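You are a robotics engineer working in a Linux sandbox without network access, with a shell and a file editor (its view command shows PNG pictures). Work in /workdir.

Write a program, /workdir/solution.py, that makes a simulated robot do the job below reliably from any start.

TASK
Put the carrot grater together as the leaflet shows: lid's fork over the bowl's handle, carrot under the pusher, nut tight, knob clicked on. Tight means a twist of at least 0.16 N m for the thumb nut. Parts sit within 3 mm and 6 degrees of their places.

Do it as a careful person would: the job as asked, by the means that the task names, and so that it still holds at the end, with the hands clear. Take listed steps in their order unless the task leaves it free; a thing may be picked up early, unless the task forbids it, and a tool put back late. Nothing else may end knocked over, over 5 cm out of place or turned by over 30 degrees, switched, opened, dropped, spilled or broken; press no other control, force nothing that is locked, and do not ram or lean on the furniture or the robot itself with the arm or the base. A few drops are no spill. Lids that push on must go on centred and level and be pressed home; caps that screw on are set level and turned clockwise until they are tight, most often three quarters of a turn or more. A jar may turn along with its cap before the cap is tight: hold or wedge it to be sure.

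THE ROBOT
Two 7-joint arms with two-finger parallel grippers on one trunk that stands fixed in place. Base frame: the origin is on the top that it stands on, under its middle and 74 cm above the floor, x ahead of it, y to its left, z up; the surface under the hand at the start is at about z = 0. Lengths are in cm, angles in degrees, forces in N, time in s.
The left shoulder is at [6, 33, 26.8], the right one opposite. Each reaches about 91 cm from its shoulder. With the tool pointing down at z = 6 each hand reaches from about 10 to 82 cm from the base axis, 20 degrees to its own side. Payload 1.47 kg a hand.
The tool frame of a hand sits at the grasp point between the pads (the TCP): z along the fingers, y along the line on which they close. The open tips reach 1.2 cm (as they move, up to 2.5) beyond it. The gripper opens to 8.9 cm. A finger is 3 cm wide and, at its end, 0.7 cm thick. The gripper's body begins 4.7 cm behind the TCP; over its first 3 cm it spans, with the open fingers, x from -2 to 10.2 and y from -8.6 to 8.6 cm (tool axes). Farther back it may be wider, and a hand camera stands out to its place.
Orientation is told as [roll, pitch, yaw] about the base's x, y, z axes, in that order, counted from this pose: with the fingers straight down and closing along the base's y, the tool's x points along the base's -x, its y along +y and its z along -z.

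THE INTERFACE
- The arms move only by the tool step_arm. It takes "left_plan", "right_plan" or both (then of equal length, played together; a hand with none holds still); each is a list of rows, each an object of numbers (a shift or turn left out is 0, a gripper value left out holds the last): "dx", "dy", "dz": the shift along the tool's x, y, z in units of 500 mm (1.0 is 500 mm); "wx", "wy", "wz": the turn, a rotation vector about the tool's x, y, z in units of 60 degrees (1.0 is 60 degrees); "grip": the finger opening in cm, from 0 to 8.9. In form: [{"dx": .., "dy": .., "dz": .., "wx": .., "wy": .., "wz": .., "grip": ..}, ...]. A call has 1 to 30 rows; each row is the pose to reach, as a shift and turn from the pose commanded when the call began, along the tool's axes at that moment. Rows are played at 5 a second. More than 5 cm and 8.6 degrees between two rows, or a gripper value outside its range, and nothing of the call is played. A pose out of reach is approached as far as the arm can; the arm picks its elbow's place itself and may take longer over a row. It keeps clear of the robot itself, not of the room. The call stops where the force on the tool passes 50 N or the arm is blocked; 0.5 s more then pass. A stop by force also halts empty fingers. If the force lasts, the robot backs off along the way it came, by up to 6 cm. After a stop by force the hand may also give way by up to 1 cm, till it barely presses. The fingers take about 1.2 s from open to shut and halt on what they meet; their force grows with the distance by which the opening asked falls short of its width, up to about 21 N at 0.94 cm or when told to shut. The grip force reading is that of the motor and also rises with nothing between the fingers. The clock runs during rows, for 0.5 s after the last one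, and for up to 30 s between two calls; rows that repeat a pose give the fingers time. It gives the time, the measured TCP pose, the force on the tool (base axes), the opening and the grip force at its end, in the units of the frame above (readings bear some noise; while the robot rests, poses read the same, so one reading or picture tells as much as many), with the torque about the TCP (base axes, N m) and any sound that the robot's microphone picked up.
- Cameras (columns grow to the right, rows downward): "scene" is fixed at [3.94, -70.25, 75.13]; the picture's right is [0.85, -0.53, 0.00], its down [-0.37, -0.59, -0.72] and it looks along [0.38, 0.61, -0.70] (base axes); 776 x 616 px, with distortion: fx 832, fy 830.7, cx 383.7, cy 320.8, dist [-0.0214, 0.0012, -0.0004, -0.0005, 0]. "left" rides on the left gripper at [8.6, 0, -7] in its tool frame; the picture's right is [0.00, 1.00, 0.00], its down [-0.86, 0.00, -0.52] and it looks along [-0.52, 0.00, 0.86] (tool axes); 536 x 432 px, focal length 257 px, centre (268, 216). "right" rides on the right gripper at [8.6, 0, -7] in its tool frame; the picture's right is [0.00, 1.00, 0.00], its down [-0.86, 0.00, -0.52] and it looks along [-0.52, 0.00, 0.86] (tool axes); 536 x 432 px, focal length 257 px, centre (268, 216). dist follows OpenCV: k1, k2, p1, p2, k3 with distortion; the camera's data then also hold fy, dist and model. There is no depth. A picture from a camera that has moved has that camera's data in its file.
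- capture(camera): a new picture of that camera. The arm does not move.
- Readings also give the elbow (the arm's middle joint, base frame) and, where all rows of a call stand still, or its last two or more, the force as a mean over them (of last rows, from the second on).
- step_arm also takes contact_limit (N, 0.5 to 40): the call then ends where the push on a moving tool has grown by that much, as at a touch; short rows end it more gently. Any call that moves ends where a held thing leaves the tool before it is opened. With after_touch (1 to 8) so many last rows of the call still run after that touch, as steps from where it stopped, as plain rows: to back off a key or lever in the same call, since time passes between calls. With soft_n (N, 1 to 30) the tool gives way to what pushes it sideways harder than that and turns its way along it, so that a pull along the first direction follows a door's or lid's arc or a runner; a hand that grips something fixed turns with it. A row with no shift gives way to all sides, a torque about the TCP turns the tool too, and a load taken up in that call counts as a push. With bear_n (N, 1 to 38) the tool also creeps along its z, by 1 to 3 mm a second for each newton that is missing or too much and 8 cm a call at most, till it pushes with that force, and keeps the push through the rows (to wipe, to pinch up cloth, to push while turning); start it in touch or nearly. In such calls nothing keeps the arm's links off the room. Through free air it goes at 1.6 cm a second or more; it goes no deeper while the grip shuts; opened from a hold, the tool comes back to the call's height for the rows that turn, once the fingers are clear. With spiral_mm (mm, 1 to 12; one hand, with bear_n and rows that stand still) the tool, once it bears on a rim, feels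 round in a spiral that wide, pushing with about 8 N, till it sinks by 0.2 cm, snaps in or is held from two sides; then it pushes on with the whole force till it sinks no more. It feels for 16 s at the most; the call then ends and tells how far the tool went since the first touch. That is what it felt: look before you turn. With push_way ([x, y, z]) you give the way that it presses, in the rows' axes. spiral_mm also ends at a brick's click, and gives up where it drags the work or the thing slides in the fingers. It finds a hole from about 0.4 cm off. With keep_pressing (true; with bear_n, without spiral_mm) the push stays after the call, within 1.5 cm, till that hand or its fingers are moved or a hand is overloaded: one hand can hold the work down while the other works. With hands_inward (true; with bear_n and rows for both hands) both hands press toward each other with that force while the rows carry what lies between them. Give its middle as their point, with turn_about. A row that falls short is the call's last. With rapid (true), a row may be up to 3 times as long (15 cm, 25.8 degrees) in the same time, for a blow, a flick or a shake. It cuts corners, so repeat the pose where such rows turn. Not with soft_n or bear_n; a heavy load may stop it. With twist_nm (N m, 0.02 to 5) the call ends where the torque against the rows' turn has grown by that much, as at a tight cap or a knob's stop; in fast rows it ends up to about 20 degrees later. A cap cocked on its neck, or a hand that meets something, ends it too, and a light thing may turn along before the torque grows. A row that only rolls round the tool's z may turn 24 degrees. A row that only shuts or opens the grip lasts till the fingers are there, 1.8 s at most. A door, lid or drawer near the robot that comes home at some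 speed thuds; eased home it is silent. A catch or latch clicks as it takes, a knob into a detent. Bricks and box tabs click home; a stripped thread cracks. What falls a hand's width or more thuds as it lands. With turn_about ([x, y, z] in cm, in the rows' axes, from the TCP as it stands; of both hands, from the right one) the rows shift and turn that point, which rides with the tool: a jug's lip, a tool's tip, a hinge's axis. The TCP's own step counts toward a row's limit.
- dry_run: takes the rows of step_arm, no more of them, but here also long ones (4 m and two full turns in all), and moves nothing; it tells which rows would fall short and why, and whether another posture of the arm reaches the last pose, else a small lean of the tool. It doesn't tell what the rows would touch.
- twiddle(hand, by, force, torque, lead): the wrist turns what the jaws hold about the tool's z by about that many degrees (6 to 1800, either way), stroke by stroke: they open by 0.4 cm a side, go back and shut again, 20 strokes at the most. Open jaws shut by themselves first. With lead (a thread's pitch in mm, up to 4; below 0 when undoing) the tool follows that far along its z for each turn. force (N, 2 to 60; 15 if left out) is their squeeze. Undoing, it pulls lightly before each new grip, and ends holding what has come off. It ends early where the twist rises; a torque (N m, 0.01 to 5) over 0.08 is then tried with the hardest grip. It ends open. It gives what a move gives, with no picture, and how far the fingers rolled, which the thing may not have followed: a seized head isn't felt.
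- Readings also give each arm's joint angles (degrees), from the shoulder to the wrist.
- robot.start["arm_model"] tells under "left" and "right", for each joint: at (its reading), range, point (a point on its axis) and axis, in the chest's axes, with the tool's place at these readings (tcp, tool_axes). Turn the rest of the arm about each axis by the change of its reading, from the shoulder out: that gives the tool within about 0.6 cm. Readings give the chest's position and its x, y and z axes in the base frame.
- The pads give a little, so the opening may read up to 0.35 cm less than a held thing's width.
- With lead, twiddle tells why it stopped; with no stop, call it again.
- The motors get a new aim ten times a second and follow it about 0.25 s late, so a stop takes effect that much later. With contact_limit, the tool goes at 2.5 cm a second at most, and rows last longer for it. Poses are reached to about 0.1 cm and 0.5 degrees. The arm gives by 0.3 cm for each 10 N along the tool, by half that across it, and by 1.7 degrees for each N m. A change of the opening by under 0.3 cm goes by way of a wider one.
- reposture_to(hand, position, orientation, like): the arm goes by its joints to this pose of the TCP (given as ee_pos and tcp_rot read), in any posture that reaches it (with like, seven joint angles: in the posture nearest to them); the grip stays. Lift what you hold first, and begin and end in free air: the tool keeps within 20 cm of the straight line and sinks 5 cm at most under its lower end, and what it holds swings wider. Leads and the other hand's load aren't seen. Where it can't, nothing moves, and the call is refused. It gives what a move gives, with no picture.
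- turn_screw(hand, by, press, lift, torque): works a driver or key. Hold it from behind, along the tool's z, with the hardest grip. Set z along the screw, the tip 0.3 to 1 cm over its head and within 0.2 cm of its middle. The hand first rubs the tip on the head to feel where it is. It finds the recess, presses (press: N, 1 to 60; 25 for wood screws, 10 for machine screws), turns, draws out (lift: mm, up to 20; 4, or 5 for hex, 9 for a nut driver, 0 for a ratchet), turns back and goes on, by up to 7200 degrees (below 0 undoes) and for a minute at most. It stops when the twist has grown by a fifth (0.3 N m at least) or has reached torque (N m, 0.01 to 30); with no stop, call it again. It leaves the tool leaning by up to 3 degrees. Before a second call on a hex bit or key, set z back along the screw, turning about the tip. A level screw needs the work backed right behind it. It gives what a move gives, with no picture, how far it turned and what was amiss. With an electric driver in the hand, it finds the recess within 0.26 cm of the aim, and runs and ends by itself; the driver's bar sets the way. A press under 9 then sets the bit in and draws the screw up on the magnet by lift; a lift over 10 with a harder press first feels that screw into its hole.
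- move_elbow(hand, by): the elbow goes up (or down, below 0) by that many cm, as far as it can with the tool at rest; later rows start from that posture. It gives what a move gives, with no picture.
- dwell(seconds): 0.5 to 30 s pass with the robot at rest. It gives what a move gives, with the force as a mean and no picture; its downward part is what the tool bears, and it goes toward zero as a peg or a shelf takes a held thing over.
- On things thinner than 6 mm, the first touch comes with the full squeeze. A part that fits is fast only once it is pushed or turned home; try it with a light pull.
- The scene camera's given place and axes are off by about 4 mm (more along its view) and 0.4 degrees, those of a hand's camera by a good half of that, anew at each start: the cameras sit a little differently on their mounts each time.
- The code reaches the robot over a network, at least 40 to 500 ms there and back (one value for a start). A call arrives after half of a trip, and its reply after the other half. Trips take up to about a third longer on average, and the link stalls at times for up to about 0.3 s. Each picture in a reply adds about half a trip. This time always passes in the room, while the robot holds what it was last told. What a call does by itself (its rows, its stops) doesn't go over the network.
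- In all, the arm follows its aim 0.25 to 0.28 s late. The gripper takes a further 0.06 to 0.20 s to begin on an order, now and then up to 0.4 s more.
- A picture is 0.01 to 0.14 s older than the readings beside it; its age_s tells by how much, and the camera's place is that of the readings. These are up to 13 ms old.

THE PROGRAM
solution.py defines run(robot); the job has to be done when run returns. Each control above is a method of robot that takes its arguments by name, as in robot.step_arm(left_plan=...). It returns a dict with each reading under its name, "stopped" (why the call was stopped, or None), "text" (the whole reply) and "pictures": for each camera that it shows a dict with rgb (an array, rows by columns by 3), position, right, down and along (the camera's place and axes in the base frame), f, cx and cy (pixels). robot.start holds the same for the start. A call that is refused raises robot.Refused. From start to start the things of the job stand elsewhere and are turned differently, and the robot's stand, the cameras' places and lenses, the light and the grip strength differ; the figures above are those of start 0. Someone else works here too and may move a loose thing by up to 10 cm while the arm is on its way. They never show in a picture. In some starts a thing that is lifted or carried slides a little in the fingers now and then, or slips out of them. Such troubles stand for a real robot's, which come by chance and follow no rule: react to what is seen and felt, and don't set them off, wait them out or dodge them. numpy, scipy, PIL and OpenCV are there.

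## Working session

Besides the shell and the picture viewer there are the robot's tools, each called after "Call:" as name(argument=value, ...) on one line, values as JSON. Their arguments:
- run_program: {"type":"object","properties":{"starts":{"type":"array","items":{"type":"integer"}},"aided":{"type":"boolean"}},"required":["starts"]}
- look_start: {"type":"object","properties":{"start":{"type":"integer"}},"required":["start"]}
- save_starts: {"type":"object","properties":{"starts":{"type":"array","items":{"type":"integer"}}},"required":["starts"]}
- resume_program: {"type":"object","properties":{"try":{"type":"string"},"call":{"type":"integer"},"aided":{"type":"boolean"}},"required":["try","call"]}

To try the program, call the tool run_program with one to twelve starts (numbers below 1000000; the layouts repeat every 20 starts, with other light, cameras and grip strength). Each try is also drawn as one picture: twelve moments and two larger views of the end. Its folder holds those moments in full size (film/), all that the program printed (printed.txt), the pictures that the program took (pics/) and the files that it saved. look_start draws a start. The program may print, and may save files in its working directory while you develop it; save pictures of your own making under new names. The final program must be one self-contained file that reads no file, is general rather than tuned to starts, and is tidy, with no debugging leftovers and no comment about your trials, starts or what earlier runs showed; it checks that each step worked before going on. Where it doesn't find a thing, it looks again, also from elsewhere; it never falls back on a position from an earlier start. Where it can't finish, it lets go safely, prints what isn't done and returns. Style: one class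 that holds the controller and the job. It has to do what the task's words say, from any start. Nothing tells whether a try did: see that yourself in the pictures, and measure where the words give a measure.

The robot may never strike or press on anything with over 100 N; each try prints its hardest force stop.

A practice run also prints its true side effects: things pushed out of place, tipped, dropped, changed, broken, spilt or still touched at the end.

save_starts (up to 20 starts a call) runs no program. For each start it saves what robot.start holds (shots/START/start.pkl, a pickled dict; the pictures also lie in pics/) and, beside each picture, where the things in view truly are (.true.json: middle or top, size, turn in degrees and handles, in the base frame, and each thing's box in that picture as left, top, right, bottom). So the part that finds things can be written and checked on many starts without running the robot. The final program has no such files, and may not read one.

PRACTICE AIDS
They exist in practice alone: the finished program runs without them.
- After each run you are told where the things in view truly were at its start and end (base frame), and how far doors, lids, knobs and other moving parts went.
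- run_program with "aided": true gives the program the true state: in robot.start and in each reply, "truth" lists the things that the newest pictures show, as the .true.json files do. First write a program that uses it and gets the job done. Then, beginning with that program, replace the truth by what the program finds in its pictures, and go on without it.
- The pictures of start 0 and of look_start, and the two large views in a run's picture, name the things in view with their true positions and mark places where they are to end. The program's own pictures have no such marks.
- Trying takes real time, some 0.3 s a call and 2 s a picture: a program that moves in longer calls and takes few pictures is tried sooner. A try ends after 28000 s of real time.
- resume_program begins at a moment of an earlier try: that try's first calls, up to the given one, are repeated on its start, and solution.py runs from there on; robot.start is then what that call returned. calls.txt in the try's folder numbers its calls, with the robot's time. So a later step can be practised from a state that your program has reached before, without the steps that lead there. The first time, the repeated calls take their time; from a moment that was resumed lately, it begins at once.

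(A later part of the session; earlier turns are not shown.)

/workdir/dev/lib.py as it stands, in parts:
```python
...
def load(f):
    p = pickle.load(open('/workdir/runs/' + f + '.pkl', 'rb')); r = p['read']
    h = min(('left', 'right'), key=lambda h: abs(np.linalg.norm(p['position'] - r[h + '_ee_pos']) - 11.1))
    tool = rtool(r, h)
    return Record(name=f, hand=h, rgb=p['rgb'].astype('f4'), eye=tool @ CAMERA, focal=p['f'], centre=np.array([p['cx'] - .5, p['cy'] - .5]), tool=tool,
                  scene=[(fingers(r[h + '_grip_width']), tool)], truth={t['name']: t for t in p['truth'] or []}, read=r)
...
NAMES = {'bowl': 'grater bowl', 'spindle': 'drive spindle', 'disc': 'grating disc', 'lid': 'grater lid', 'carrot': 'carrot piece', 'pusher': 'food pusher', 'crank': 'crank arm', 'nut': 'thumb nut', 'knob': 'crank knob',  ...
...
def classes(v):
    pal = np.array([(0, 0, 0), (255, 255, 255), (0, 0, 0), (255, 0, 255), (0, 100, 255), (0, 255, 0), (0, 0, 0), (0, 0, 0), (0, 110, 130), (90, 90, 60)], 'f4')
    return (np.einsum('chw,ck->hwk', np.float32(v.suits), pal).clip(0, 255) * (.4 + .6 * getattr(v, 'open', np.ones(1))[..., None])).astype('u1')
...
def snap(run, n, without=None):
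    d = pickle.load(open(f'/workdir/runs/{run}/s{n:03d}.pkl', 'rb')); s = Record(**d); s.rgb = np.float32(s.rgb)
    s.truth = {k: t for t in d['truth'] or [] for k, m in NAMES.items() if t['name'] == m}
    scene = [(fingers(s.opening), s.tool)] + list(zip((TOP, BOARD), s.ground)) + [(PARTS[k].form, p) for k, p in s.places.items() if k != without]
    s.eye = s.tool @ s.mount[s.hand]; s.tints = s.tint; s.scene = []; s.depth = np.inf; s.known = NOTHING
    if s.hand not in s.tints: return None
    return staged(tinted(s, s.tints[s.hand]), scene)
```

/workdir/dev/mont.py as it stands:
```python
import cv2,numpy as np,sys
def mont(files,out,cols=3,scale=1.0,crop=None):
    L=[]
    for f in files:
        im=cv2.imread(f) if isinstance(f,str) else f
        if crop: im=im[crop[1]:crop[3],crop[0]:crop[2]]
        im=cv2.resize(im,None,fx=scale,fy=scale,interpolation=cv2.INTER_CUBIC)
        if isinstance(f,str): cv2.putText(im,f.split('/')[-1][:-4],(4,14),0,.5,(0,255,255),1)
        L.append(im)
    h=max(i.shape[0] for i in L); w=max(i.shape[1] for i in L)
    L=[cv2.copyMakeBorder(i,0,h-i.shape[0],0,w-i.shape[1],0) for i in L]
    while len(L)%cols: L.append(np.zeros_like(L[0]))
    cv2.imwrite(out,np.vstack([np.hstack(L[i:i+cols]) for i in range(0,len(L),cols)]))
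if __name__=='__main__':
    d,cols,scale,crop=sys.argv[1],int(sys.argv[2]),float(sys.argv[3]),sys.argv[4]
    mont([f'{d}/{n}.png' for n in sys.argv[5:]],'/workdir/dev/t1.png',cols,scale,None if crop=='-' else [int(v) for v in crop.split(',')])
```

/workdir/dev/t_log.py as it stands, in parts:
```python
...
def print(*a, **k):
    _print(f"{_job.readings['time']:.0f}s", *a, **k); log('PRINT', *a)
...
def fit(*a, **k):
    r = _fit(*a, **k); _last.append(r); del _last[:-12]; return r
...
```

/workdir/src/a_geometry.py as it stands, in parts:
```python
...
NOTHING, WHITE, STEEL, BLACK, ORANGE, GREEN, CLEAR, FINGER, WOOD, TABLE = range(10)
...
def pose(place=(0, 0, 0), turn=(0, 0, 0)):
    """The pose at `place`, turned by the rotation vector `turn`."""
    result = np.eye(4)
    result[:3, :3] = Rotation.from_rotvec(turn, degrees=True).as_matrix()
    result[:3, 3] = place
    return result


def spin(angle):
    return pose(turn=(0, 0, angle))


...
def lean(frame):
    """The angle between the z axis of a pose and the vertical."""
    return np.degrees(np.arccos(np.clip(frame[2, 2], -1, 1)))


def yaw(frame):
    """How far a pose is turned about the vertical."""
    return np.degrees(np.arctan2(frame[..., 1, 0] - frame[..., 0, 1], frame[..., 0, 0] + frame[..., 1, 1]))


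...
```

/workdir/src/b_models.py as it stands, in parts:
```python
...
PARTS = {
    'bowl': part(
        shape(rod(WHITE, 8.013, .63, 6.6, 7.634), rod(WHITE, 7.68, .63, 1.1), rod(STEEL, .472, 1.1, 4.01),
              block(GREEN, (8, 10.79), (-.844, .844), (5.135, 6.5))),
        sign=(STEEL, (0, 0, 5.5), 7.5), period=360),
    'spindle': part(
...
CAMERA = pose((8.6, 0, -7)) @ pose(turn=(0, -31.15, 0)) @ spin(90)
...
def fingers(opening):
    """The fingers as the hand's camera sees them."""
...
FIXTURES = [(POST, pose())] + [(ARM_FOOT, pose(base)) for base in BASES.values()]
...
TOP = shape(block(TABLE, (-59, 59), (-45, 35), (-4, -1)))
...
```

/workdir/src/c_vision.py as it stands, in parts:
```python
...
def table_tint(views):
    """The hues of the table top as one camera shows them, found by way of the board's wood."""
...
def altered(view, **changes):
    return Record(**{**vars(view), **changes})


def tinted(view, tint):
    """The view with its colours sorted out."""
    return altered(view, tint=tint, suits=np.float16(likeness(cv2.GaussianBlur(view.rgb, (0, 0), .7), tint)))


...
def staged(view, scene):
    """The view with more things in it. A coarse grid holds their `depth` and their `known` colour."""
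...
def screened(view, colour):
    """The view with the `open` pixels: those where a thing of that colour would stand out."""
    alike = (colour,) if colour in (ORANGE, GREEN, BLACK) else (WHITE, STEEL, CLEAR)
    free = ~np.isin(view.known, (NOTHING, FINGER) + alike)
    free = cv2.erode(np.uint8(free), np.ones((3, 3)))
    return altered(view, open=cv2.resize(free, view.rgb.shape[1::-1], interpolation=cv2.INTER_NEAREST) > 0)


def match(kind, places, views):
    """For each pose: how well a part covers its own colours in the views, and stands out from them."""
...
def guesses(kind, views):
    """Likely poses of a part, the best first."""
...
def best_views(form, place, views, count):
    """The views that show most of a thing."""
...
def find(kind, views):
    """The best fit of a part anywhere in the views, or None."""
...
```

```bash
cd /workdir; cut -c1-220 runs/033_start39/log.txt | sed -n '/install spindle/,$p' | head -50; echo; cut -c1-250 runs/033_start32/log.txt | sed -n '/install spindle/,$p' | head -40
```

```text
 117.0 > install spindle
 117.0  > pick spindle
 117.0    reaches left <4> <1> <0> <2> = False [4, 1, 0, 2]
 117.0    reaches left <4> <1> <0> <2> = False [4, 1, 0, 2]
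 117.0    reaches left <4> <1> <0> <2> = False [4, 1, 0, 2]
 117.0    reaches left <4> <1> <0> <2> = False [4, 1, 0, 2]
 117.0    reaches left <4> <1> <0> <2> = False [4, 1, 0, 2]
 157.8    reaches right <0> <1> <5> <2> = False [0, 1, 5, 2]
 157.8    reaches right <0> <1> <5> <2> = False [0, 1, 5, 2]
 157.8    reaches right <0> <1> <5> <2> = False [0, 1, 5, 2]
 157.8    reaches left <5> <1> <0> <2> = False [5, 1, 0, 2]
 157.8    reaches left <5> <1> <0> <2> = False [5, 1, 0, 2]
 157.8    reaches left <5> <1> <0> <2> = False [5, 1, 0, 2]
 157.8    reaches left <5> <1> <0> <2> = False [5, 1, 0, 2]
 157.8    reaches left <5> <1> <0> <2> = False [5, 1, 0, 2]
 157.8    reaches right <0> <1> <5> <2> = False [0, 1, 5, 2]
 157.8    reaches right <0> <1> <5> <2> = False [0, 1, 5, 2]
 157.8    reaches right <0> <1> <5> <2> = False [0, 1, 5, 2]
 157.8    reaches left <5> <1> <0> <2> = False [5, 1, 0, 2]
 157.8    reaches left <5> <1> <0> <2> = False [5, 1, 0, 2]
 157.8    reaches left <5> <1> <0> <2> = False [5, 1, 0, 2]
 157.8    reaches left <5> <1> <0> <2> = False [5, 1, 0, 2]
 157.8    reaches left <5> <1> <0> <2> = False [5, 1, 0, 2]
 157.8    reaches right <0> <1> <4> <2> = False [0, 1, 4, 2]
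 157.8    reaches right <0> <1> <4> <2> = False [0, 1, 4, 2]
 157.8    reaches right <0> <1> <4> <2> = False [0, 1, 4, 2]
 157.8 PRINT Trouble: no grasp takes the spindle to its place.
 157.8 > install spindle
 157.8  > pick spindle
 157.8   > search spindle
 187.4    #17 left [59.95 23.78 23.66] h-10 t-15 TRUE [64.7, 24.0, 1.3] y48.0 t98
 187.4     settle rec [62.08 23.91 -0.2 ] y3.4 l0.0 <1> = fit([62.16 23.88 -0.03] y8.4 l0.0 s0.26 e171 sc0.50) 
 187.4     settle rec [57.09 24.3   2.35] y-2.6 l97.7 <1> = fit([57.08 24.31  2.25] y-2.6 l97.7 s0.69 e209 sc1.05) 
 187.4    locate spindle <1> = True 
 187.4   search  = True 
 187.4    reaches left <3> <1> <0> <2> = False [3, 1, 0, 2]
 187.4    reaches left <3> <1> <0> <2> = False [3, 1, 0, 2]
 187.4    reaches left <3> <1> <0> <2> = False [3, 1, 0, 2]
 187.4    reaches left <3> <1> <0> <2> = False [3, 1, 0, 2]
 187.4    reaches left <3> <1> <0> <2> = False [3, 1, 0, 2]
 206.3    reaches right <0> <1> <4> <2> = False [0, 1, 4, 2]
 206.3    reaches right <0> <1> <4> <2> = False [0, 1, 4, 2]
 206.3    reaches right <0> <1> <4> <2> = False [0, 1, 4, 2]
 206.3    reaches left <5> <1> <0> <2> = False [5, 1, 0, 2]
 206.3    reaches left <5> <1> <0> <2> = False [5, 1, 0, 2]
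 206.3    reaches left <5> <1> <0> <2> = False [5, 1, 0, 2]
 206.3    reaches left <5> <1> <0> <2> = False [5, 1, 0, 2]
 206.3    reaches left <5> <1> <0> <2> = False [5, 1, 0, 2]
 206.3    reaches right <0> <1> <0> <2> = False [0, 1, 0, 2]
 206.3   plan spindle = plan(left [57.45 24.29  4.26] h-3 t-27 -> [ 49.9  -14.89   5.25] h-123 t-27 spare 2.0 cost 3.8 DETOUR) 

 153.7 > install spindle
 153.7  > pick spindle
 153.7   plan spindle = plan(right [23.58  6.11 12.7 ] h80 t0 -> [39.19 -1.99 13.46] h45 t-0 spare 2.0 cost 0.5) 
 163.4   #18 right [23.62  6.09 20.9 ] h81 t0 TRUE [23.6, 6.1, 8.7] y-100.0 t0
 163.4   settle rec [23.58  6.11  1.  ] y80.4 l0.0 <1> = fit([23.58  6.08  0.96] y166.5 l0.0 s0.50 e262 sc0.81) 
 163.4   plan spindle = plan(right [23.58  6.08 12.65] h76 t0 -> [39.19 -1.99 13.46] h45 t-0 spare 2.0 cost 0.4) 
 171.5   #19 right [23.56  6.07 12.64] h76 t0 TRUE [23.6, 6.1, 8.7] y-100.0 t0
 171.5   settle rec [23.58  6.08  0.96] y166.5 l0.0 <1> = fit([23.53  6.09  0.96] y169.1 l0.0 s0.57 e378 sc0.88) 
 173.9   set_grip right 0 = None 1.14 F 28.0
 177.5   #20 right [23.68  6.03 20.73] h76 t0 TRUE [23.7, 6.2, 12.9] y-103.0 t0
 177.5   fit_held rec rec [ 0.03  0.   11.68] h-93 t-0 <1> = fit([ 0.61  0.11 12.6 ] y-70.1 l175.2 s0.28 e293) moved [ 0.58  0.11  0.92 -0.71  4.6   3.08]
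 177.5  > insert 
 187.6     play right <3> = False  at [39.73 -1.56 24.14] h45 t5 off [0.52 0.43 2.32] F [0.1, 0.7, -0.7] T [-0.01, 0.01, -0.02] g 1.59  
 187.6 PRINT Trouble: the spindle slipped out of the fingers.
 187.6 > install spindle
 187.6   > look_over 
 192.6    #21 right [39.14 -2.   22.91] h90 t0 TRUE [34.1, -7.1, 8.0] y-113.0 t63
 197.0    #22 right [39.19 -2.05 22.94] h15 t0 TRUE [34.1, -7.1, 8.0] y-113.0 t63
 201.4    #23 right [39.25 -2.09 22.9 ] h-60 t-0 TRUE [34.1, -7.1, 8.0] y-113.0 t63
 201.4    refit bowl <3> = True fit([39.25 -2.02  0.96] y-90.1 l0.0 s0.76 e1243)
 201.4   look_over  = <3> 
 201.4   height_over_seat spindle <3> <2> = inf fit([39.41 -2.31  1.93] y-39.4 l1.8 s0.22 e708)
 201.4  sits spindle = False 
 201.4  > pick spindle
 201.4   > search spindle
 210.0    #24 right [41.39 -0.09 23.62] h43 t-15 TRUE [34.1, -7.1, 8.0] y-113.0 t63
 210.0     settle rec [30.15 -9.96  2.8 ] y-133.2 l97.7 <1> = fit([ 20.41 -20.14   3.24] y44.6 l97.7 s0.22 e171 sc0.39) 
 210.0     settle rec [ 18.77 -25.15   2.32] y137.3 l97.7 <1> = fit([ 18.4  -24.93   2.24] y137.3 l97.7 s0.29 e82 sc0.51) 
 210.0    locate spindle <1> = False 
 215.8    #25 right [38.07  0.72 23.72] h113 t-15 TRUE [34.1, -7.1, 8.0] y-113.0 t63
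 215.8     settle rec [ 34.83 -46.22   2.17] y58.8 l97.7 <1> = fit([ 42.8  -32.02   3.03] y-125.6 l97.7 s0.27 e31 sc0.37) 
 215.8     settle rec [ 35.45 -46.32   2.28] y60.8 l97.7 <1> = fit([ 42.55 -32.02   3.03] y-123.0 l97.7 s0.29 e30 sc0.39) 
 215.8    locate spindle <1> = False 
 224.1    #26 right [41.96 -3.34 23.64] h-27 t-15 TRUE [34.1, -7.1, 8.0] y-113.0 t63
 224.1     settle rec [ 28.31 -12.54   3.22] y85.7 l97.7 <1> = fit([ 28.46 -12.66   3.24] y87.1 l97.7 s0.17 e100 sc0.40) 
 224.1     settle rec [ 55.53 -25.03   2.24] y91.7 l97.7 <1> = fit([ 55.35 -24.75   2.99] y91.6 l97.7 s0.26 e196 sc0.46) 
 224.1    locate spindle <1> = False 
 230.0    #27 right [38.55 -6.27 26.55] h20 t-31 TRUE [34.1, -7.1, 8.0] y-113.0 t63
 230.0     settle rec [29.46 -6.08  3.28] y-99.2 l97.7 <1> = fit([29.44 -6.08  3.24] y-99.4 l97.7 s0.13 e172 sc0.37) 
 230.0     settle rec [ 28.4  -22.63   4.89] y81.0 l97.7 <1> = fit([ 27.76 -22.63   4.64] y79.2 l97.7 s0.13 e219 sc0.39) 
```

```bash
cd /workdir; export OMP_NUM_THREADS=1 OPENBLAS_NUM_THREADS=1; cat > /tmp/a.py <<'E'
exec(open('/workdir/dev/lib.py').read())
ims=[]
V=[snap('033_start21',n) for n in (5,7)]
D=[pickle.load(open(f'/workdir/runs/033_start21/s{n:03d}.pkl','rb')) for n in (1,3,5,7,10,12)]
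print(V[0].tints, D[-1]['tint'])
mont([D[0]['rgb'][...,::-1],D[1]['rgb'][...,::-1],D[5]['rgb'][...,::-1],classes(V[0]),classes(V[1]), D[3]['rgb'][...,::-1]],'/workdir/pics/a.png',3)
E
python3 /tmp/a.py
```

```text
{'right': array([-0.065, -0.089,  5.043], dtype=float32)} {'right': array([-0.065, -0.089,  5.043], dtype=float32)}
```

View /workdir/pics/a.png

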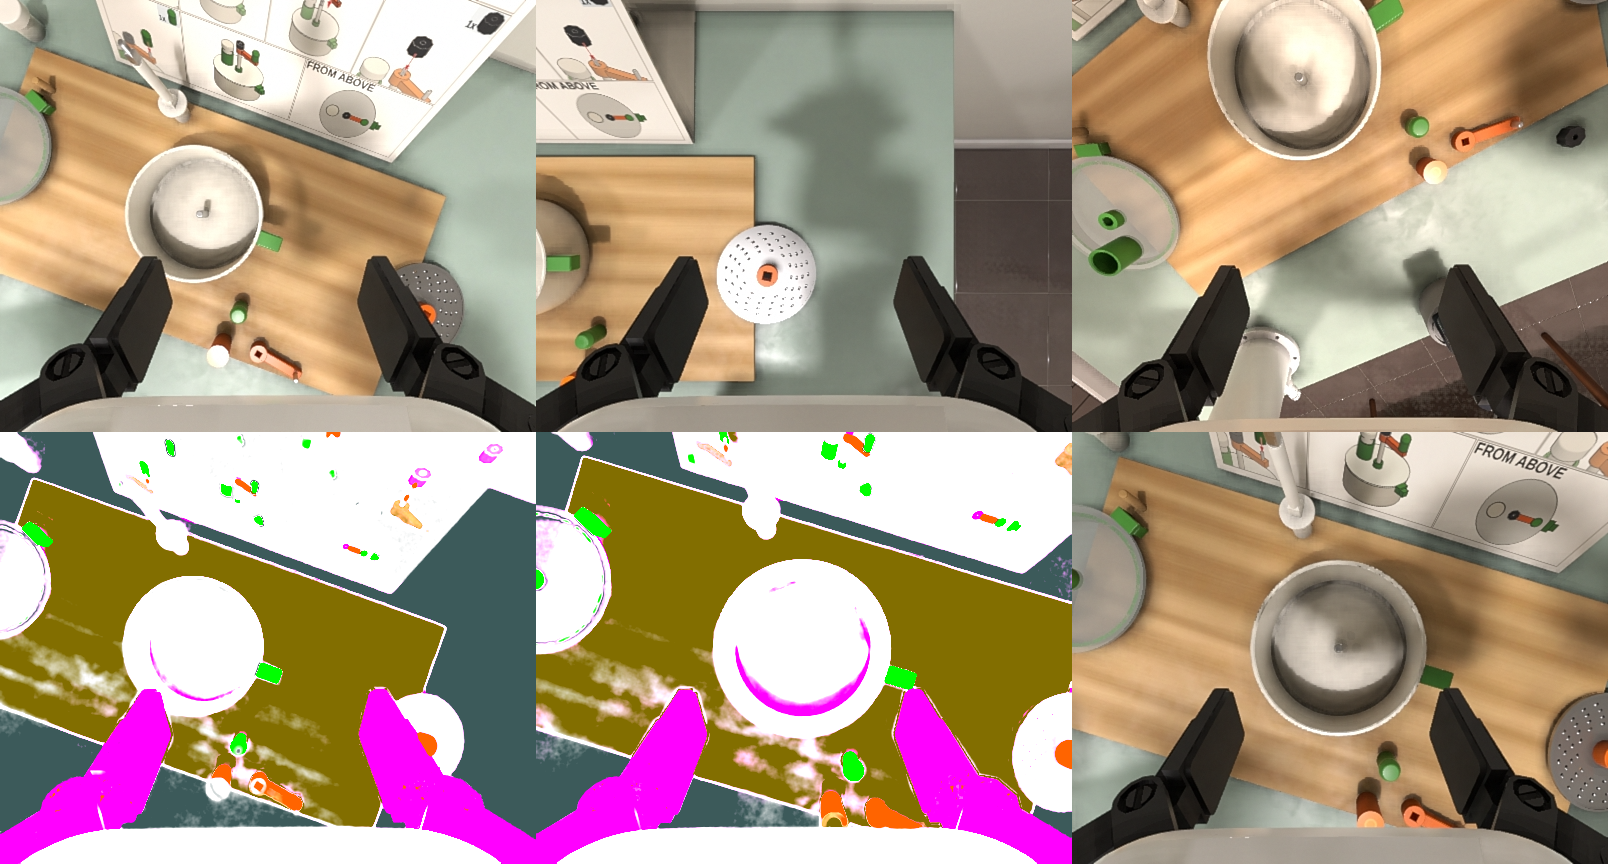

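```bash
cd /workdir; export OMP_NUM_THREADS=1 OPENBLAS_NUM_THREADS=1; cat >> dev/lib.py <<'E'

def raw(run, n):
    d = pickle.load(open(f'/workdir/runs/{run}/s{n:03d}.pkl', 'rb')); s = Record(**d); s.rgb = np.float32(s.rgb)
    s.truth = {k: t for t in d['truth'] or [] for k, m in NAMES.items() if t['name'] == m}
    return s
def view_of(s, tint, mount, scene):
    return staged(tinted(altered(s, eye=s.tool @ mount, scene=[], depth=np.inf, known=NOTHING), tint), [(fingers(s.opening), s.tool)] + scene)
def PP(T): return f'{T[:3, 3].round(2)} y{yaw(T):.1f} l{lean(T):.1f}'
E
cat > /tmp/a.py <<'E'
exec(open('/workdir/dev/lib.py').read())
S=[raw('033_start21',n) for n in (1,2,3,4,5)]
t=table_tint(S[:4]); sc=[(TOP, pose((40, 0, 2), (0, 0, -90)))]+FIXTURES
V=[view_of(s,t,CAMERA,sc) for s in S]
k=PARTS['bowl']
for W in (V[:4],V[4:]):
    W=[screened(v,k.sign[0]) for v in W]
    for g in guesses(k,W)[:6]:
        near = best_views(k.form, g, W, 3)
        r = fit(k.form, g, near, (.7, .7, .3, .01, .01, 5), 9)
        print(PP(g), PP(r.pose), r.support, match(k, r.pose[None], near))
    r=find(k,W); print(PP(r.pose), r.support, r.score)
    turned = np.array([r.pose @ spin(angle) for angle in range(0, 360, 15)])
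    print(match(k,turned,W))
print(S[0].truth['bowl'])
E
python3 /tmp/a.py
```

```text
[40.17  3.01  1.  ] y-100.0 l0.0 [39.23  3.25  0.42] y-90.2 l0.0 0.4385916513555943 [0.798]
[61.11 -7.72  1.  ] y-20.0 l0.0 [61.32 -8.11  0.88] y-17.1 l0.0 0.17759095698502328 [0.366]
[61.15 -9.21  1.  ] y-20.0 l0.0 [61.12 -9.25  1.31] y-20.1 l0.0 0.18677227785017247 [0.401]
[37.39  2.19  1.  ] y-80.0 l0.0 [38.05  3.11  0.57] y-82.9 l0.0 0.19579013220143351 [0.603]
[38.61 27.57  1.  ] y-170.0 l0.0 [38.41 28.38  1.29] y-168.4 l0.0 0.1455073127621176 [0.363]
[54.84 33.48  1.  ] y160.0 l0.0 [54.87 33.79  1.24] y160.0 l0.0 0.0763818166848461 [0.319]
[39.16  3.21  0.89] y-89.0 l0.0 0.3181777234829428 0.6994645870694258
[0.763 0.434 0.505 0.523 0.553 0.564 0.583 0.58  0.503 0.553 0.567 0.583 0.568 0.551 0.559 0.466 0.531 0.559 0.556 0.494 0.46  0.436 0.437 0.445]
[40.24  2.91  1.  ] y170.0 l0.0 [39.29  3.22  0.44] y172.0 l0.0 0.5689335783306388 [0.645]
[61.2  -8.33  1.  ] y-100.0 l0.0 [61.21 -8.35  1.14] y-100.6 l0.0 0.16043250497076492 [0.325]
[54.4 32.8  1. ] y160.0 l0.0 [54.56 32.61  1.28] y160.0 l0.0 0.09107658303550173 [0.324]
[38.27 27.09  1.  ] y60.0 l0.0 [37.66 28.6   0.78] y60.1 l0.0 0.14027200421504532 [0.308]
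[ 61.12 -10.87   1.  ] y30.0 l0.0 [ 60.77 -10.89   0.77] y33.5 l0.0 0.1724540026065578 [0.36]
[39.35  3.06  1.  ] y148.1 l0.0 0.5693950001139801 0.8367613638291627
[0.535 0.644 0.644 0.529 0.485 0.479 0.528 0.508 0.643 0.511 0.516 0.499 0.489 0.483 0.514 0.514 0.405 0.472 0.526 0.522 0.499 0.491 0.508 0.416]
{'name': 'grater bowl', 'centre': [39.2, 1.6, 4.3], 'size': [18.8, 16.1, 6.6], 'yaw': -90.0, 'tilt': 0, 'foot_top_z': [1.0, 7.6]}
```

```bash
cd /workdir; cut -c1-220 runs/033_start39/log.txt | sed -n '/install spindle/,$p' | grep -v "reaches" | sed -n 10,60p; cat dev/g1.py
```

```text
 187.4    locate spindle <1> = True 
 187.4   search  = True 
 206.3   plan spindle = plan(left [57.45 24.29  4.26] h-3 t-27 -> [ 49.9  -14.89   5.25] h-123 t-27 spare 2.0 cost 3.8 DETOUR) 
 225.6   #18 left [57.43 24.27  9.33] h-2 t-27 TRUE [64.7, 24.0, 1.3] y48.0 t98
 225.6   settle rec [57.08 24.31  2.25] y-2.6 l97.7 <1> = fit([57.07 24.34  2.29] y-2.5 l97.7 s0.63 e333 sc1.01) 
 240.7 PRINT Trouble: no grasp takes the spindle to its place.
 240.7 > install spindle
 240.7  > pick spindle
 240.7   > search spindle
 270.0    #19 left [60.03 23.86 23.59] h-10 t-15 TRUE [64.7, 24.0, 1.3] y48.0 t98
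 270.0     settle rec [62.05 23.97 -0.29] y8.6 l0.0 <1> = fit([61.92 23.96 -0.03] y9.0 l0.0 s0.26 e174 sc0.50) 
 270.0     settle rec [57.07 24.32  2.31] y-2.4 l97.7 <1> = fit([57.06 24.32  2.24] y-2.4 l97.7 s0.69 e211 sc1.07) 
 270.0    locate spindle <1> = True 
 270.0   search  = True 
 289.4 PRINT Trouble: no grasp takes the spindle to its place.
 289.4 > install spindle
 289.4  > pick spindle
 289.4   > search spindle
 319.8    #20 left [60.   23.85 23.45] h-10 t-15 TRUE [64.7, 24.0, 1.3] y48.0 t98
 319.8     settle rec [60.14 23.98 -0.22] y-0.1 l0.0 <1> = fit([60.3  23.95 -0.03] y0.3 l0.0 s0.20 e182 sc0.39) 
 319.8     settle rec [62.23 24.15 -0.08] y-3.7 l0.0 <1> = fit([61.71 24.25 -0.05] y27.8 l1.7 s0.24 e165 sc0.48) 
 319.8    locate spindle <1> = False 
 326.6    #21 left [58.52 26.88 23.74] h60 t-15 TRUE [64.7, 24.0, 1.3] y48.0 t98
 326.6     settle rec [64.19 27.72  2.22] y-126.2 l97.7 <1> = fit([64.03 27.91  2.24] y-124.1 l97.7 s0.20 e151 sc0.40) 
 326.6     settle rec [57.08 24.34  2.35] y-2.9 l97.7 <1> = fit([57.08 24.31  2.25] y-2.9 l97.7 s0.70 e203 sc1.08) 
 326.6    locate spindle <1> = True 
 326.6   search  = True 
 341.9 PRINT Trouble: no grasp takes the spindle to its place.
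 341.9 > install spindle
 341.9  > pick spindle
 341.9   > search spindle
 369.7    #22 left [60.09 23.8  23.74] h-9 t-15 TRUE [64.7, 24.0, 1.3] y48.0 t98
 369.7     settle rec [60.4  24.02 -0.35] y72.1 l0.0 <1> = fit([60.8  23.88 -0.03] y151.3 l0.0 s0.23 e180 sc0.50) 
 369.7     settle rec [62.17 24.11 -0.24] y79.8 l0.0 <1> = fit([62.22 23.93 -0.03] y92.2 l0.0 s0.27 e170 sc0.50) 
 369.7    locate spindle <1> = False 
 376.3    #23 left [58.6 26.9 23.7] h60 t-15 TRUE [64.7, 24.0, 1.3] y48.0 t98
 376.3     settle rec [57.43 26.58  2.23] y-48.4 l97.7 <1> = fit([67.   14.79  2.24] y128.6 l97.7 s0.15 e88 sc0.24) 
 376.3     settle rec [57.03 24.35  2.36] y-2.8 l97.7 <1> = fit([57.04 24.32  2.25] y-2.8 l97.7 s0.69 e203 sc1.07) 
 376.3    locate spindle <1> = True 
 376.3   search  = True 
 389.6 PRINT Trouble: no grasp takes the spindle to its place.
 389.6 > install spindle
 389.6  > pick spindle
 389.6   > search spindle
 423.5    #24 left [59.97 23.6  23.54] h-10 t-15 TRUE [64.7, 24.0, 1.3] y48.0 t98
 423.5     settle rec [64.94 23.81  2.12] y-178.9 l97.7 <1> = fit([64.85 23.68  2.89] y179.4 l97.7 s0.23 e197 sc0.48) 
 423.5     settle rec [62.21 24.2  -0.12] y77.3 l0.0 <1> = fit([62.14 24.22 -0.03] y102.4 l0.0 s0.24 e175 sc0.43) 
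 423.5    locate spindle <1> = False 
 430.5    #25 left [58.53 26.9  23.75] h60 t-15 TRUE [64.7, 24.0, 1.3] y48.0 t98
 430.5     settle rec [65.07 24.86  2.4 ] y-175.7 l97.7 <1> = fit([64.64 25.03  3.03] y-176.1 l97.7 s0.25 e209 sc0.49) 
 430.5     settle rec [57.03 24.33  2.34] y-2.9 l97.7 <1> = fit([57.05 24.31  2.25] y-2.9 l97.7 s0.69 e203 sc1.07) 
import sys; sys.path.insert(0,'/workdir/dev')
from lib import *
exec(open('/workdir/src/f_job.py').read())
from multiprocessing import Pool
def TT(T): return f'h{yaw(T @ attitude(0)):.0f} t{np.degrees(np.arctan2(-T[2, 0],-T[2,2])):.0f}'
def one(s):
    b,M=pickle.load(open(f'/tmp/cal{s}.pkl','rb')); j=GraterJob.__new__(GraterJob)
    from layouts import L
    lf=L[s].get('leaflet'); dx=-(lf['centre'][1]-b[1,3]) if lf else 0
    j.ground=[(TOP,b),(BOARD,b)]; j.room=FIXTURES+[(PEG,b),(WALL,b),(LEAFLET_BULK,b@pose((dx,0,0))@LEAFLET_PLACE)]
    j.places=dict(pickle.load(open(f'/tmp/parts{s}.pkl','rb')),bowl=b); j.park=lambda h:0; j.reaches=lambda h,*p:all(p); o=f'{s:2d}'
    j.aim=dict(PARKED); j.spoilt=[]; j.clues={}
    for n in STEPS:
        t0=time.time()
        try:
            for _ in range(2):
                p=j.plan(n); o+=f' |{n[:2]} {p.hand[0]} {TT(p.tool)}>{TT(p.goal@inverse(p.grip))}'+{2.2:'',2.0:'?',1.2:'!'}[round(p.opening-p.pinch.width,1)]
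                if p.cost>1.8: o+=f' c{p.cost:.1f}'
                if not p.detour: break
                o+=f' VIA{p.pinch.width} {p.goal[:3,3].round(1)}'; j.places[n]=p.goal
            j.aim=dict(PARKED); j.aim[p.hand]=b@pose(22*UP)@attitude(105)
        except RuntimeError: o+=f' |{n} NONE'
        if time.time()-t0>3: o+=f' ({time.time()-t0:.0f}s)'
        j.places[n]=j.seat(n)
    return o
with Pool(2) as p:
    for o in p.imap(one,[int(a) for a in sys.argv[1:]] or range(20)): print(o)
```

View /workdir/runs/033_start39/film.png

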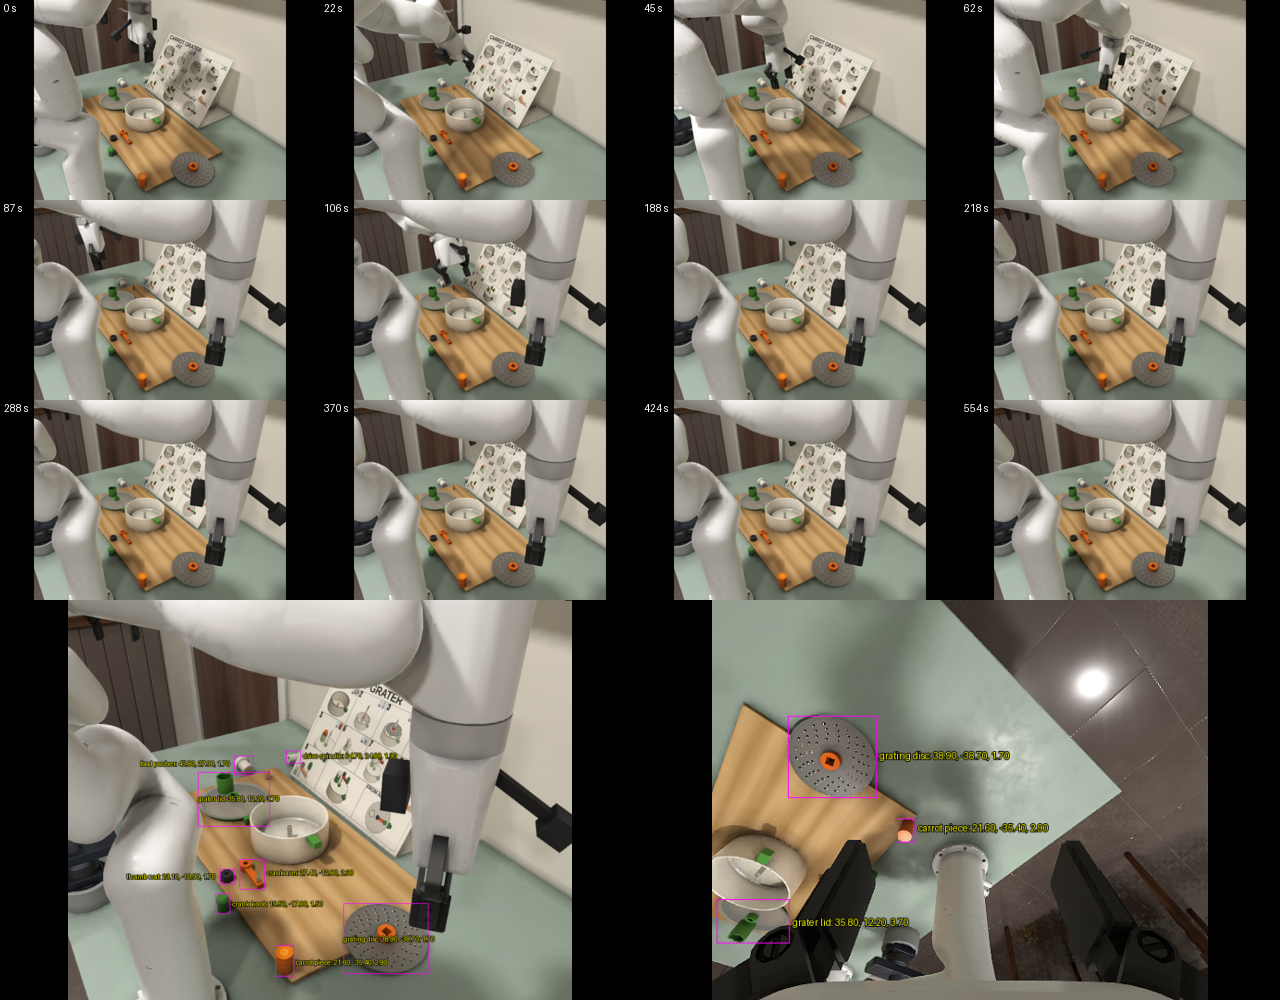

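```bash
cd /workdir; cut -c1-260 runs/033_start23/log.txt | sed -n '/install disc/,/install lid/p' | head -120
```

```text
 194.6 > install disc
 194.6  > pick disc
 208.9    reaches right <5> <1> <10> <2> = False [5, 1, 10, 2]
 208.9    reaches right <5> <1> <10> <2> = False [5, 1, 10, 2]
 208.9   plan disc = plan(right [ 43.69 -30.9    4.38] h-125 t40 -> [39.6  -2.73  9.06] h-60 t40 spare 2.2 cost 1.5) 
 218.7   #24 right [ 43.65 -30.74   9.43] h-125 t40 TRUE [44.2, -30.2, 1.8] y-18.0 t0
 218.7   settle rec [ 44.17 -30.23   1.03] y69.8 l0.0 <1> = fit([ 44.23 -30.25   0.95] y72.0 l0.0 s0.70 e333 sc1.09) 
 218.7   plan disc = plan(right [ 43.78 -30.94   4.29] h-123 t40 -> [39.6  -2.73  9.06] h-60 t40 spare 2.2 cost 1.2) 
 226.9   #25 right [ 43.74 -30.88   4.39] h-123 t40 TRUE [44.2, -30.2, 1.8] y-18.0 t0
 226.9   settle rec [ 44.23 -30.25   0.95] y72.0 l0.0 <1> = fit([ 44.19 -30.27   0.99] y91.4 l0.0 s0.51 e323 sc0.81) 
 229.2   set_grip right 0 = None 2.9 F 28.0
 231.8   #26 right [ 43.76 -30.97   9.39] h-123 t40 TRUE [44.2, -30.3, 6.8] y-18.0 t0
 231.8   fit_held rec rec [1.61 0.   3.09] h146 t-35 <1> = fit([ 1.59 -0.02  3.11] y34.8 l139.7 s0.47 e296) moved [-0.02 -0.02  0.02 -0.16  0.18  0.13]
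 231.8  > insert 
 243.6   #27 right [39.3  -2.82 22.16] h-79 t40 TRUE [39.1, -2.0, 19.5] y25.0 t0
 243.6   fit_held rec rec [ 1.59 -0.02  3.11] h146 t-35 <1> = fit([ 1.55 -0.02  3.11] y34.6 l140.1 s0.66 e296) moved [-0.03  0.01 -0.01  0.06 -0.36 -0.03]
 243.6   refit spindle <1> <1> = True fit([39.25 -2.    1.83] y45.4 l0.6 s0.60 e261)
 258.0   play right <72> = False {'contact_limit': 2.5} at [39.29 -2.81 10.63] h-79 t40 off [ 0.03  0.01 -1.79] F [-0.2, -0.1, -0.9] T [0.0, -0.04, 0.0] g 2.9 stopped in row 26 (right hand): the force on the tool changed by as much as was asked; the  H [-0.04 
 259.1   #28 right [39.25 -2.79 11.09] h-79 t40 TRUE [39.1, -2.0, 8.5] y26.0 t0
 259.1   fit_held rec rec [ 1.55 -0.02  3.11] h146 t-35 <1> = fit([ 1.58 -0.03  3.12] y34.4 l139.8 s0.68 e268) moved [ 0.02 -0.01  0.01  0.07  0.25 -0.05]
 259.1   refit bowl <1> <1> = True fit([39.24 -2.03  0.91] y-89.9 l0.0 s0.50 e292)
 263.0   play right <19> = False {'contact_limit': 2.5} at [39.37 -2.8  10.61] h-79 t40 off [ 0.   -0.02 -1.75] F [0.3, -0.6, 1.0] T [0.01, 0.04, 0.01] g 2.9 stopped in row 6 (right hand): the force on the tool changed by as much as was asked; the   H [0.01 0.
 264.1   #29 right [39.33 -2.78 11.06] h-79 t40 TRUE [39.2, -2.0, 8.4] y26.0 t0
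 264.1   fit_held rec rec [ 1.58 -0.03  3.12] h146 t-35 <1> = fit([ 1.58 -0.03  3.12] y34.3 l139.8 s0.66 e271) moved [-0.   -0.    0.    0.02  0.   -0.02]
 264.1   refit bowl <1> <1> = True fit([39.25 -2.04  0.91] y-89.9 l0.0 s0.50 e292)
 267.9   play right <19> = False {'contact_limit': 2.5} at [39.38 -2.83 10.61] h-79 t40 off [ 0.02 -0.09 -1.75] F [-1.0, -0.5, 0.7] T [0.06, 0.03, 0.01] g 2.9 stopped in row 5 (right hand): the force on the tool changed by as much as was asked; the   H [0.01 0
 269.0   #30 right [39.34 -2.85 11.04] h-79 t40 TRUE [39.2, -2.0, 8.4] y26.0 t0
 269.0   fit_held rec rec [ 1.58 -0.03  3.12] h146 t-35 <1> = fit([ 1.57 -0.03  3.12] y34.3 l139.8 s0.65 e272) moved [-0.    0.   -0.   -0.   -0.02  0.02]
 269.0   refit bowl <1> <1> = True fit([39.25 -2.02  0.91] y-89.9 l0.0 s0.49 e296)
 272.9   play right <19> = False {'contact_limit': 2.5} at [39.43 -2.72 10.6 ] h-75 t40 off [-0.02 -0.01 -1.74] F [-1.1, 0.0, -0.4] T [-0.03, 0.02, 0.01] g 2.9 stopped in row 5 (right hand): the force on the tool changed by as much as was asked; the   H [-0.01
 274.0   #31 right [39.38 -2.73 11.01] h-75 t40 TRUE [39.2, -1.9, 8.4] y30.0 t0
 274.0   fit_held rec rec [ 1.57 -0.03  3.12] h146 t-35 <1> = fit([ 1.57 -0.03  3.12] y34.4 l139.8 s0.70 e268) moved [ 0.    0.    0.01 -0.01  0.01  0.02]
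 274.0   refit bowl <1> <1> = True fit([39.23 -2.04  0.9 ] y-89.9 l0.0 s0.49 e290)
 278.8   play right <22> = False {'contact_limit': 2.5} at [39.33 -2.94 10.63] h-82 t40 off [ 0.03 -0.07 -1.77] F [-1.1, 0.8, 0.6] T [0.03, 0.03, -0.03] g 2.9 stopped in row 9 (right hand): the force on the tool changed by as much as was asked; the   H [ 0.   
 279.9   #32 right [39.32 -3.04 11.13] h-82 t40 TRUE [39.2, -2.2, 8.5] y23.0 t0
 279.9   fit_held rec rec [ 1.57 -0.03  3.12] h146 t-35 <1> = fit([ 1.57 -0.03  3.12] y34.2 l139.8 s0.63 e275) moved [-0.   -0.   -0.    0.04 -0.   -0.02]
 279.9   refit bowl <1> <1> = True fit([39.23 -2.03  0.91] y-89.8 l0.0 s0.48 e303)
 284.2   play right <19> = False {'contact_limit': 2.5} at [39.36 -2.76 10.59] h-79 t40 off [-0.02  0.08 -1.73] F [0.8, -1.7, 0.4] T [-0.05, 0.01, -0.03] g 2.9 stopped in row 7 (right hand): the force on the tool changed by as much as was asked; the   H [-0.01
 285.2   #33 right [39.32 -2.76 11.03] h-79 t40 TRUE [39.1, -1.9, 8.4] y26.0 t0
 285.2   fit_held rec rec [ 1.57 -0.03  3.12] h146 t-35 <1> = fit([ 1.57 -0.03  3.12] y34.4 l139.8 s0.67 e269) moved [ 0.    0.   -0.   -0.04  0.    0.03]
 285.2   refit bowl <1> <1> = True fit([39.24 -2.04  0.91] y-89.8 l0.0 s0.50 e298)
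 290.1   play right <22> = False {'contact_limit': 2.5} at [39.55 -2.77 10.55] h-72 t40 off [ 0.02 -0.03 -1.69] F [0.3, 0.2, 0.5] T [-0.01, 0.01, 0.01] g 2.9 stopped in row 9 (right hand): the force on the tool changed by as much as was asked; the   H [0.1  0.
 291.1   #34 right [39.59 -2.83 11.01] h-72 t40 TRUE [39.3, -2.0, 8.4] y33.0 t0
 291.1   fit_held rec rec [ 1.57 -0.03  3.12] h146 t-35 <1> = fit([ 1.57 -0.03  3.12] y34.4 l139.8 s0.69 e275) moved [-0.   -0.    0.   -0.01 -0.01  0.01]
 291.1   refit bowl <1> <1> = True fit([39.25 -2.03  0.91] y-89.9 l0.0 s0.50 e288)
 295.9   play right <22> = False {'contact_limit': 2.5} at [39.24 -2.9  10.66] h-86 t40 off [-0.06  0.03 -1.8 ] F [-0.3, -0.1, 0.4] T [0.01, 0.0, -0.01] g 2.9 stopped in row 8 (right hand): the force on the tool changed by as much as was asked; the   H [-0.05 
 297.0   #35 right [39.2  -2.88 11.08] h-86 t40 TRUE [39.1, -2.0, 8.5] y19.0 t0
 297.0   fit_held rec rec [ 1.57 -0.03  3.12] h146 t-35 <1> = fit([ 1.58 -0.03  3.12] y34.2 l139.8 s0.65 e272) moved [ 0.01 -0.    0.    0.05  0.08 -0.04]
 297.0   refit bowl <1> <1> = True fit([39.25 -2.06  0.91] y-89.9 l0.0 s0.47 e291)
 300.9   play right <20> = False {'contact_limit': 2.5} at [39.48 -3.03 10.68] h-75 t40 off [-0.04 -0.07 -1.82] F [-0.8, 2.0, -0.3] T [0.06, 0.04, -0.01] g 2.9 stopped in row 4 (right hand): the force on the tool changed by as much as was asked; the   H [ 0.06
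 302.0   #36 right [39.43 -3.11 11.08] h-75 t40 TRUE [39.2, -2.3, 8.5] y30.0 t0
 302.0   fit_held rec rec [ 1.58 -0.03  3.12] h146 t-35 <1> = fit([ 1.57 -0.02  3.13] y34.4 l139.9 s0.68 e274) moved [-0.01  0.01  0.   -0.05 -0.11  0.04]
 302.0   refit bowl <1> <1> = True fit([39.24 -2.07  0.91] y-89.8 l0.0 s0.49 e291)
 306.1   play right <20> = False {'contact_limit': 2.5} at [39.28 -2.76 10.67] h-82 t40 off [-0.02  0.12 -1.81] F [0.7, -0.7, -0.3] T [-0.04, -0.04, -0.03] g 2.9 stopped in row 5 (right hand): the force on the tool changed by as much as was asked; the   H [-0.
 307.1   #37 right [39.26 -2.64 11.09] h-82 t40 TRUE [39.2, -1.8, 8.5] y23.0 t0
 307.1   fit_held rec rec [ 1.57 -0.02  3.13] h146 t-35 <1> = fit([ 1.58 -0.03  3.12] y34.2 l139.8 s0.64 e265) moved [ 0.01 -0.01 -0.    0.06  0.05 -0.05]
 307.1   refit bowl <1> <1> = True fit([39.23 -2.03  0.9 ] y-89.9 l0.0 s0.49 e300)
 312.0   play right <20> = False {'contact_limit': 2.5} at [39.65 -2.79 10.47] h-68 t40 off [ 0.03 -0.08 -1.62] F [0.4, -0.3, -1.5] T [0.05, 0.02, -0.02] g 2.9 stopped in row 7 (right hand): the force on the tool changed by as much as was asked; the   H [ 0.15
 313.0   #38 right [39.71 -2.84 10.93] h-68 t40 TRUE [39.4, -2.1, 8.3] y37.0 t0
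 313.0   fit_held rec rec [ 1.58 -0.03  3.12] h146 t-35 <1> = fit([ 1.58 -0.03  3.12] y34.4 l139.8 s0.67 e274) moved [-0.    0.    0.   -0.05  0.    0.05]
 313.0   refit bowl <1> <1> = True fit([39.26 -2.02  0.9 ] y-90.1 l0.0 s0.52 e300)
 318.6   play right <21> = False {'contact_limit': 2.5} at [39.14 -2.79 10.66] h-90 t40 off [-0.08 -0.01 -1.8 ] F [1.1, -0.7, -0.5] T [0.0, -0.03, 0.01] g 2.9 stopped in row 7 (right hand): the force on the tool changed by as much as was asked; the   H [-0.1  
 319.6   #39 right [39.03 -2.77 11.14] h-90 t40 TRUE [39.0, -1.9, 8.5] y15.0 t0
 319.6   fit_held rec rec [ 1.58 -0.03  3.12] h146 t-35 <1> = fit([ 1.58 -0.03  3.12] y34.2 l139.8 s0.65 e266) moved [ 0.   -0.    0.    0.04  0.02 -0.02]
 319.6   refit bowl <1> <1> = True fit([39.22 -2.04  0.91] y-89.9 l0.0 s0.49 e282)
 326.7   play right <20> = False {'contact_limit': 2.5} at [39.43 -2.82  9.76] h-63 t40 off [-0.01 -0.06 -0.9 ] F [1.4, 1.6, -0.6] T [0.03, -0.02, -0.03] g 2.9 stopped in row 13 (right hand): the force on the tool changed by as much as was asked; the  H [-0.11
 327.8   #40 right [39.47 -2.83 10.29] h-63 t40 TRUE [39.1, -2.1, 7.1] y42.0 t0
 327.8   fit_held rec rec [ 1.58 -0.03  3.12] h146 t-35 <1> = fit([ 2.15 -0.03  3.29] y40.4 l138.9 s0.62 e198) moved [ 0.57  0.    0.17 -4.33  0.93 -5.5 ]
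 327.8   refit bowl <1> <1> = True fit([39.27 -2.02  0.91] y-90.1 l0.0 s0.46 e400)
 333.5   play right <13> = False {'contact_limit': 2.5} at [39.11 -2.64 10.58] h-102 t41 off [ 0.12  0.25 -1.23] F [-0.7, -2.7, 0.5] T [-0.08, 0.01, -0.01] g 2.9 stopped in row 3 (right hand): the force on the tool changed by as much as was asked; the   H [-0.
 334.5   #41 right [39.14 -2.58 10.86] h-102 t41 TRUE [39.3, -1.7, 7.7] y3.0 t4
 334.5   fit_held rec rec [ 2.15 -0.03  3.29] h139 t-33 <1> = fit([ 1.8  -0.02  3.08] y41.7 l138.8 s0.40 e278) moved [-0.35  0.   -0.22 -0.79  0.1  -0.84]
 334.5   refit bowl <1> <1> = True fit([39.24 -2.04  0.89] y-89.8 l0.0 s0.48 e396)
 338.0   play right <13> = False {'contact_limit': 6} at [39.33 -2.61 10.9 ] h-83 t41 off [ 0.21 -0.03 -0.28] F [0.3, -1.7, 0.8] T [-0.03, 0.0, -0.01] g 2.9 stopped in row 8 (right hand): the force on the tool changed by as much as was asked; the   H [0.01 0.0
 338.0 PRINT Trouble: row 1 steps farther than a row can; nothing moved.
 338.0 > install disc
 338.0  > set_down 
 359.6 PRINT Trouble: the disc slipped out of the fingers.
 359.6 > install disc
 359.6   > look_over 
 367.1    #42 right [39.22 -1.97 22.84] h-59 t-0 TRUE [44.6, -30.0, 1.8] y-22.0 t0
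 371.6    #43 right [39.23 -1.95 22.88] h16 t-0 TRUE [44.6, -30.0, 1.8] y-22.0 t0
 376.0    #44 right [39.28 -1.97 22.85] h90 t0 TRUE [44.6, -30.0, 1.8] y-22.0 t0
 376.0    refit bowl <3> = True fit([39.21 -1.95  0.9 ] y-90.0 l0.0 s0.81 e1154)
 376.0    refit spindle <3> = True fit([39.26 -1.96  1.83] y108.9 l0.1 s0.62 e725)
 376.0   look_over  = <3> 
 376.0   height_over_seat disc <3> <2> = inf fit([39.25 -1.88  5.07] y-25.4 l2.4 s0.22 e746)
 376.0  sits disc = False 
 376.0  > pick disc
 376.0   > search disc
 383.9    #45 right [41.29  0.15 23.66] h43 t-15 TRUE [44.6, -30.0, 1.8] y-22.0 t0
 383.9    locate disc <1> = False 
 388.4    #46 right [38.03  0.84 23.7 ] h113 t-15 TRUE [44.6, -30.0, 1.8] y-22.0 t0
 388.4     settle rec [ 44.77 -30.17   0.91] y31.5 l0.0 <1> = fit([ 44.77 -30.17   0.91] y75.2 l0.0 s0.74 e176 sc1.10) 
 388.4    locate disc <1> = True 
 388.4   search  = True 
 388.4   plan disc = plan(right [ 44.77 -29.34   4.26] h90 t40 -> [39.67 -2.63  9.04] h-56 t40 spare 2.2 cost 1.4) 
 398.9   #47 right [ 44.79 -29.23   9.23] h90 t40 TRUE [44.6, -30.0, 1.8] y-22.0 t0
 398.9   settle rec [ 44.77 -30.17   0.91] y75.2 l0.0 <1> = fit([ 44.6  -29.95   0.94] y67.5 l0.0 s0.62 e342 sc1.00) 
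 398.9   plan disc = plan(right [ 44.28 -29.19   4.28] h112 t40 -> [38.47 -1.58  9.04] h154 t40 spare 2.2 cost 1.2) 
 407.6   #48 right [ 44.32 -29.14   4.29] h113 t40 TRUE [44.6, -30.0, 1.8] y-22.0 t0
 407.6   settle rec [ 44.6  -29.95   0.94] y67.5 l0.0 <1> = fit([ 44.59 -29.97   0.97] y70.4 l0.0 s0.48 e324 sc0.81) 
 410.4   set_grip right 0 = None 2.85 F 27.7
 413.0   #49 right [ 44.26 -29.14   9.27] h113 t40 TRUE [44.6, -30.0, 6.7] y-22.0 t0
 413.0   fit_held rec rec [1.47 0.   3.1 ] h42 t32 <1> = fit([ 1.48 -0.02  3.1 ] y138.2 l139.8 s0.51 e293) moved [ 0.01 -0.02 -0.   -0.12  0.13  0.11]
 413.0  > insert 
 424.7   #50 right [38.49 -1.56 22.  ] h151 t40 TRUE [39.3, -2.0, 19.5] y16.0 t0
 424.7   fit_held rec rec [ 1.48 -0.02  3.1 ] h42 t32 <1> = fit([ 1.47 -0.03  3.11] y138.2 l139.8 s0.53 e294) moved [-0.01 -0.01  0.01 -0.01 -0.03  0.01]
 424.7   refit spindle <1> <1> = True fit([39.23 -1.99  1.83] y111.4 l0.9 s0.61 e294)
 435.5   play right <72> = False {'contact_limit': 2.5} at [38.32 -1.52 17.89] h154 t40 off [ 0.11 -0.   -9.12] F [-1.1, 0.1, 0.4] T [0.01, 0.02, 0.01] g 2.85 stopped in row 7 (right hand): the force on the tool changed by as much as was asked; the   H [-0.12 
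 436.6   #51 right [38.32 -1.56 18.34] h154 t40 TRUE [39.1, -2.0, 15.8] y19.0 t0
 436.6   fit_held rec rec [ 1.47 -0.03  3.11] h42 t32 <1> = fit([ 1.47 -0.03  3.11] y138.2 l139.8 s0.56 e283) moved [ 0.   -0.   -0.    0.01  0.01 -0.01]
 436.6   refit spindle <1> <1> = True fit([39.22 -2.02  1.83] y112.6 l0.8 s0.52 e280)
 441.3   play right <46> = False {'contact_limit': 2.5} at [38.34 -1.53 17.89] h155 t40 off [ 0.09 -0.01 -9.12] F [0.0, 0.4, 0.2] T [-0.02, 0.01, 0.0] g 2.85 stopped in row 10 (right hand): the force on the tool changed by as much as was asked; the  H [-0.08  
 442.3   #52 right [38.28 -1.57 18.28] h155 t40 TRUE [39.1, -1.9, 15.8] y20.0 t0
 442.3   fit_held rec rec [ 1.47 -0.03  3.11] h42 t32 <1> = fit([ 1.47 -0.03  3.11] y138.2 l139.8 s0.57 e283) moved [ 0.   -0.   -0.    0.01  0.01 -0.  ]
 442.3   refit spindle <1> <1> = True fit([39.21 -2.03  1.83] y111.3 l1.1 s0.54 e277)
 447.2   play right <46> = False {'contact_limit': 2.5} at [38.16 -1.44 17.88] h154 t40 off [ 0.21 -0.05 -9.11] F [0.1, -0.2, 0.5] T [0.06, -0.05, -0.02] g 2.85 stopped in row 11 (right hand): the force on the tool changed by as much as was asked; the  H [-0.2
 448.2   #53 right [38.14 -1.47 18.31] h154 t40 TRUE [39.0, -1.9, 15.8] y19.0 t0
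 448.2   fit_held rec rec [ 1.47 -0.03  3.11] h42 t32 <1> = fit([ 1.47 -0.03  3.11] y138.2 l139.8 s0.56 e283) moved [-0.   -0.    0.   -0.01 -0.02  0.01]
```

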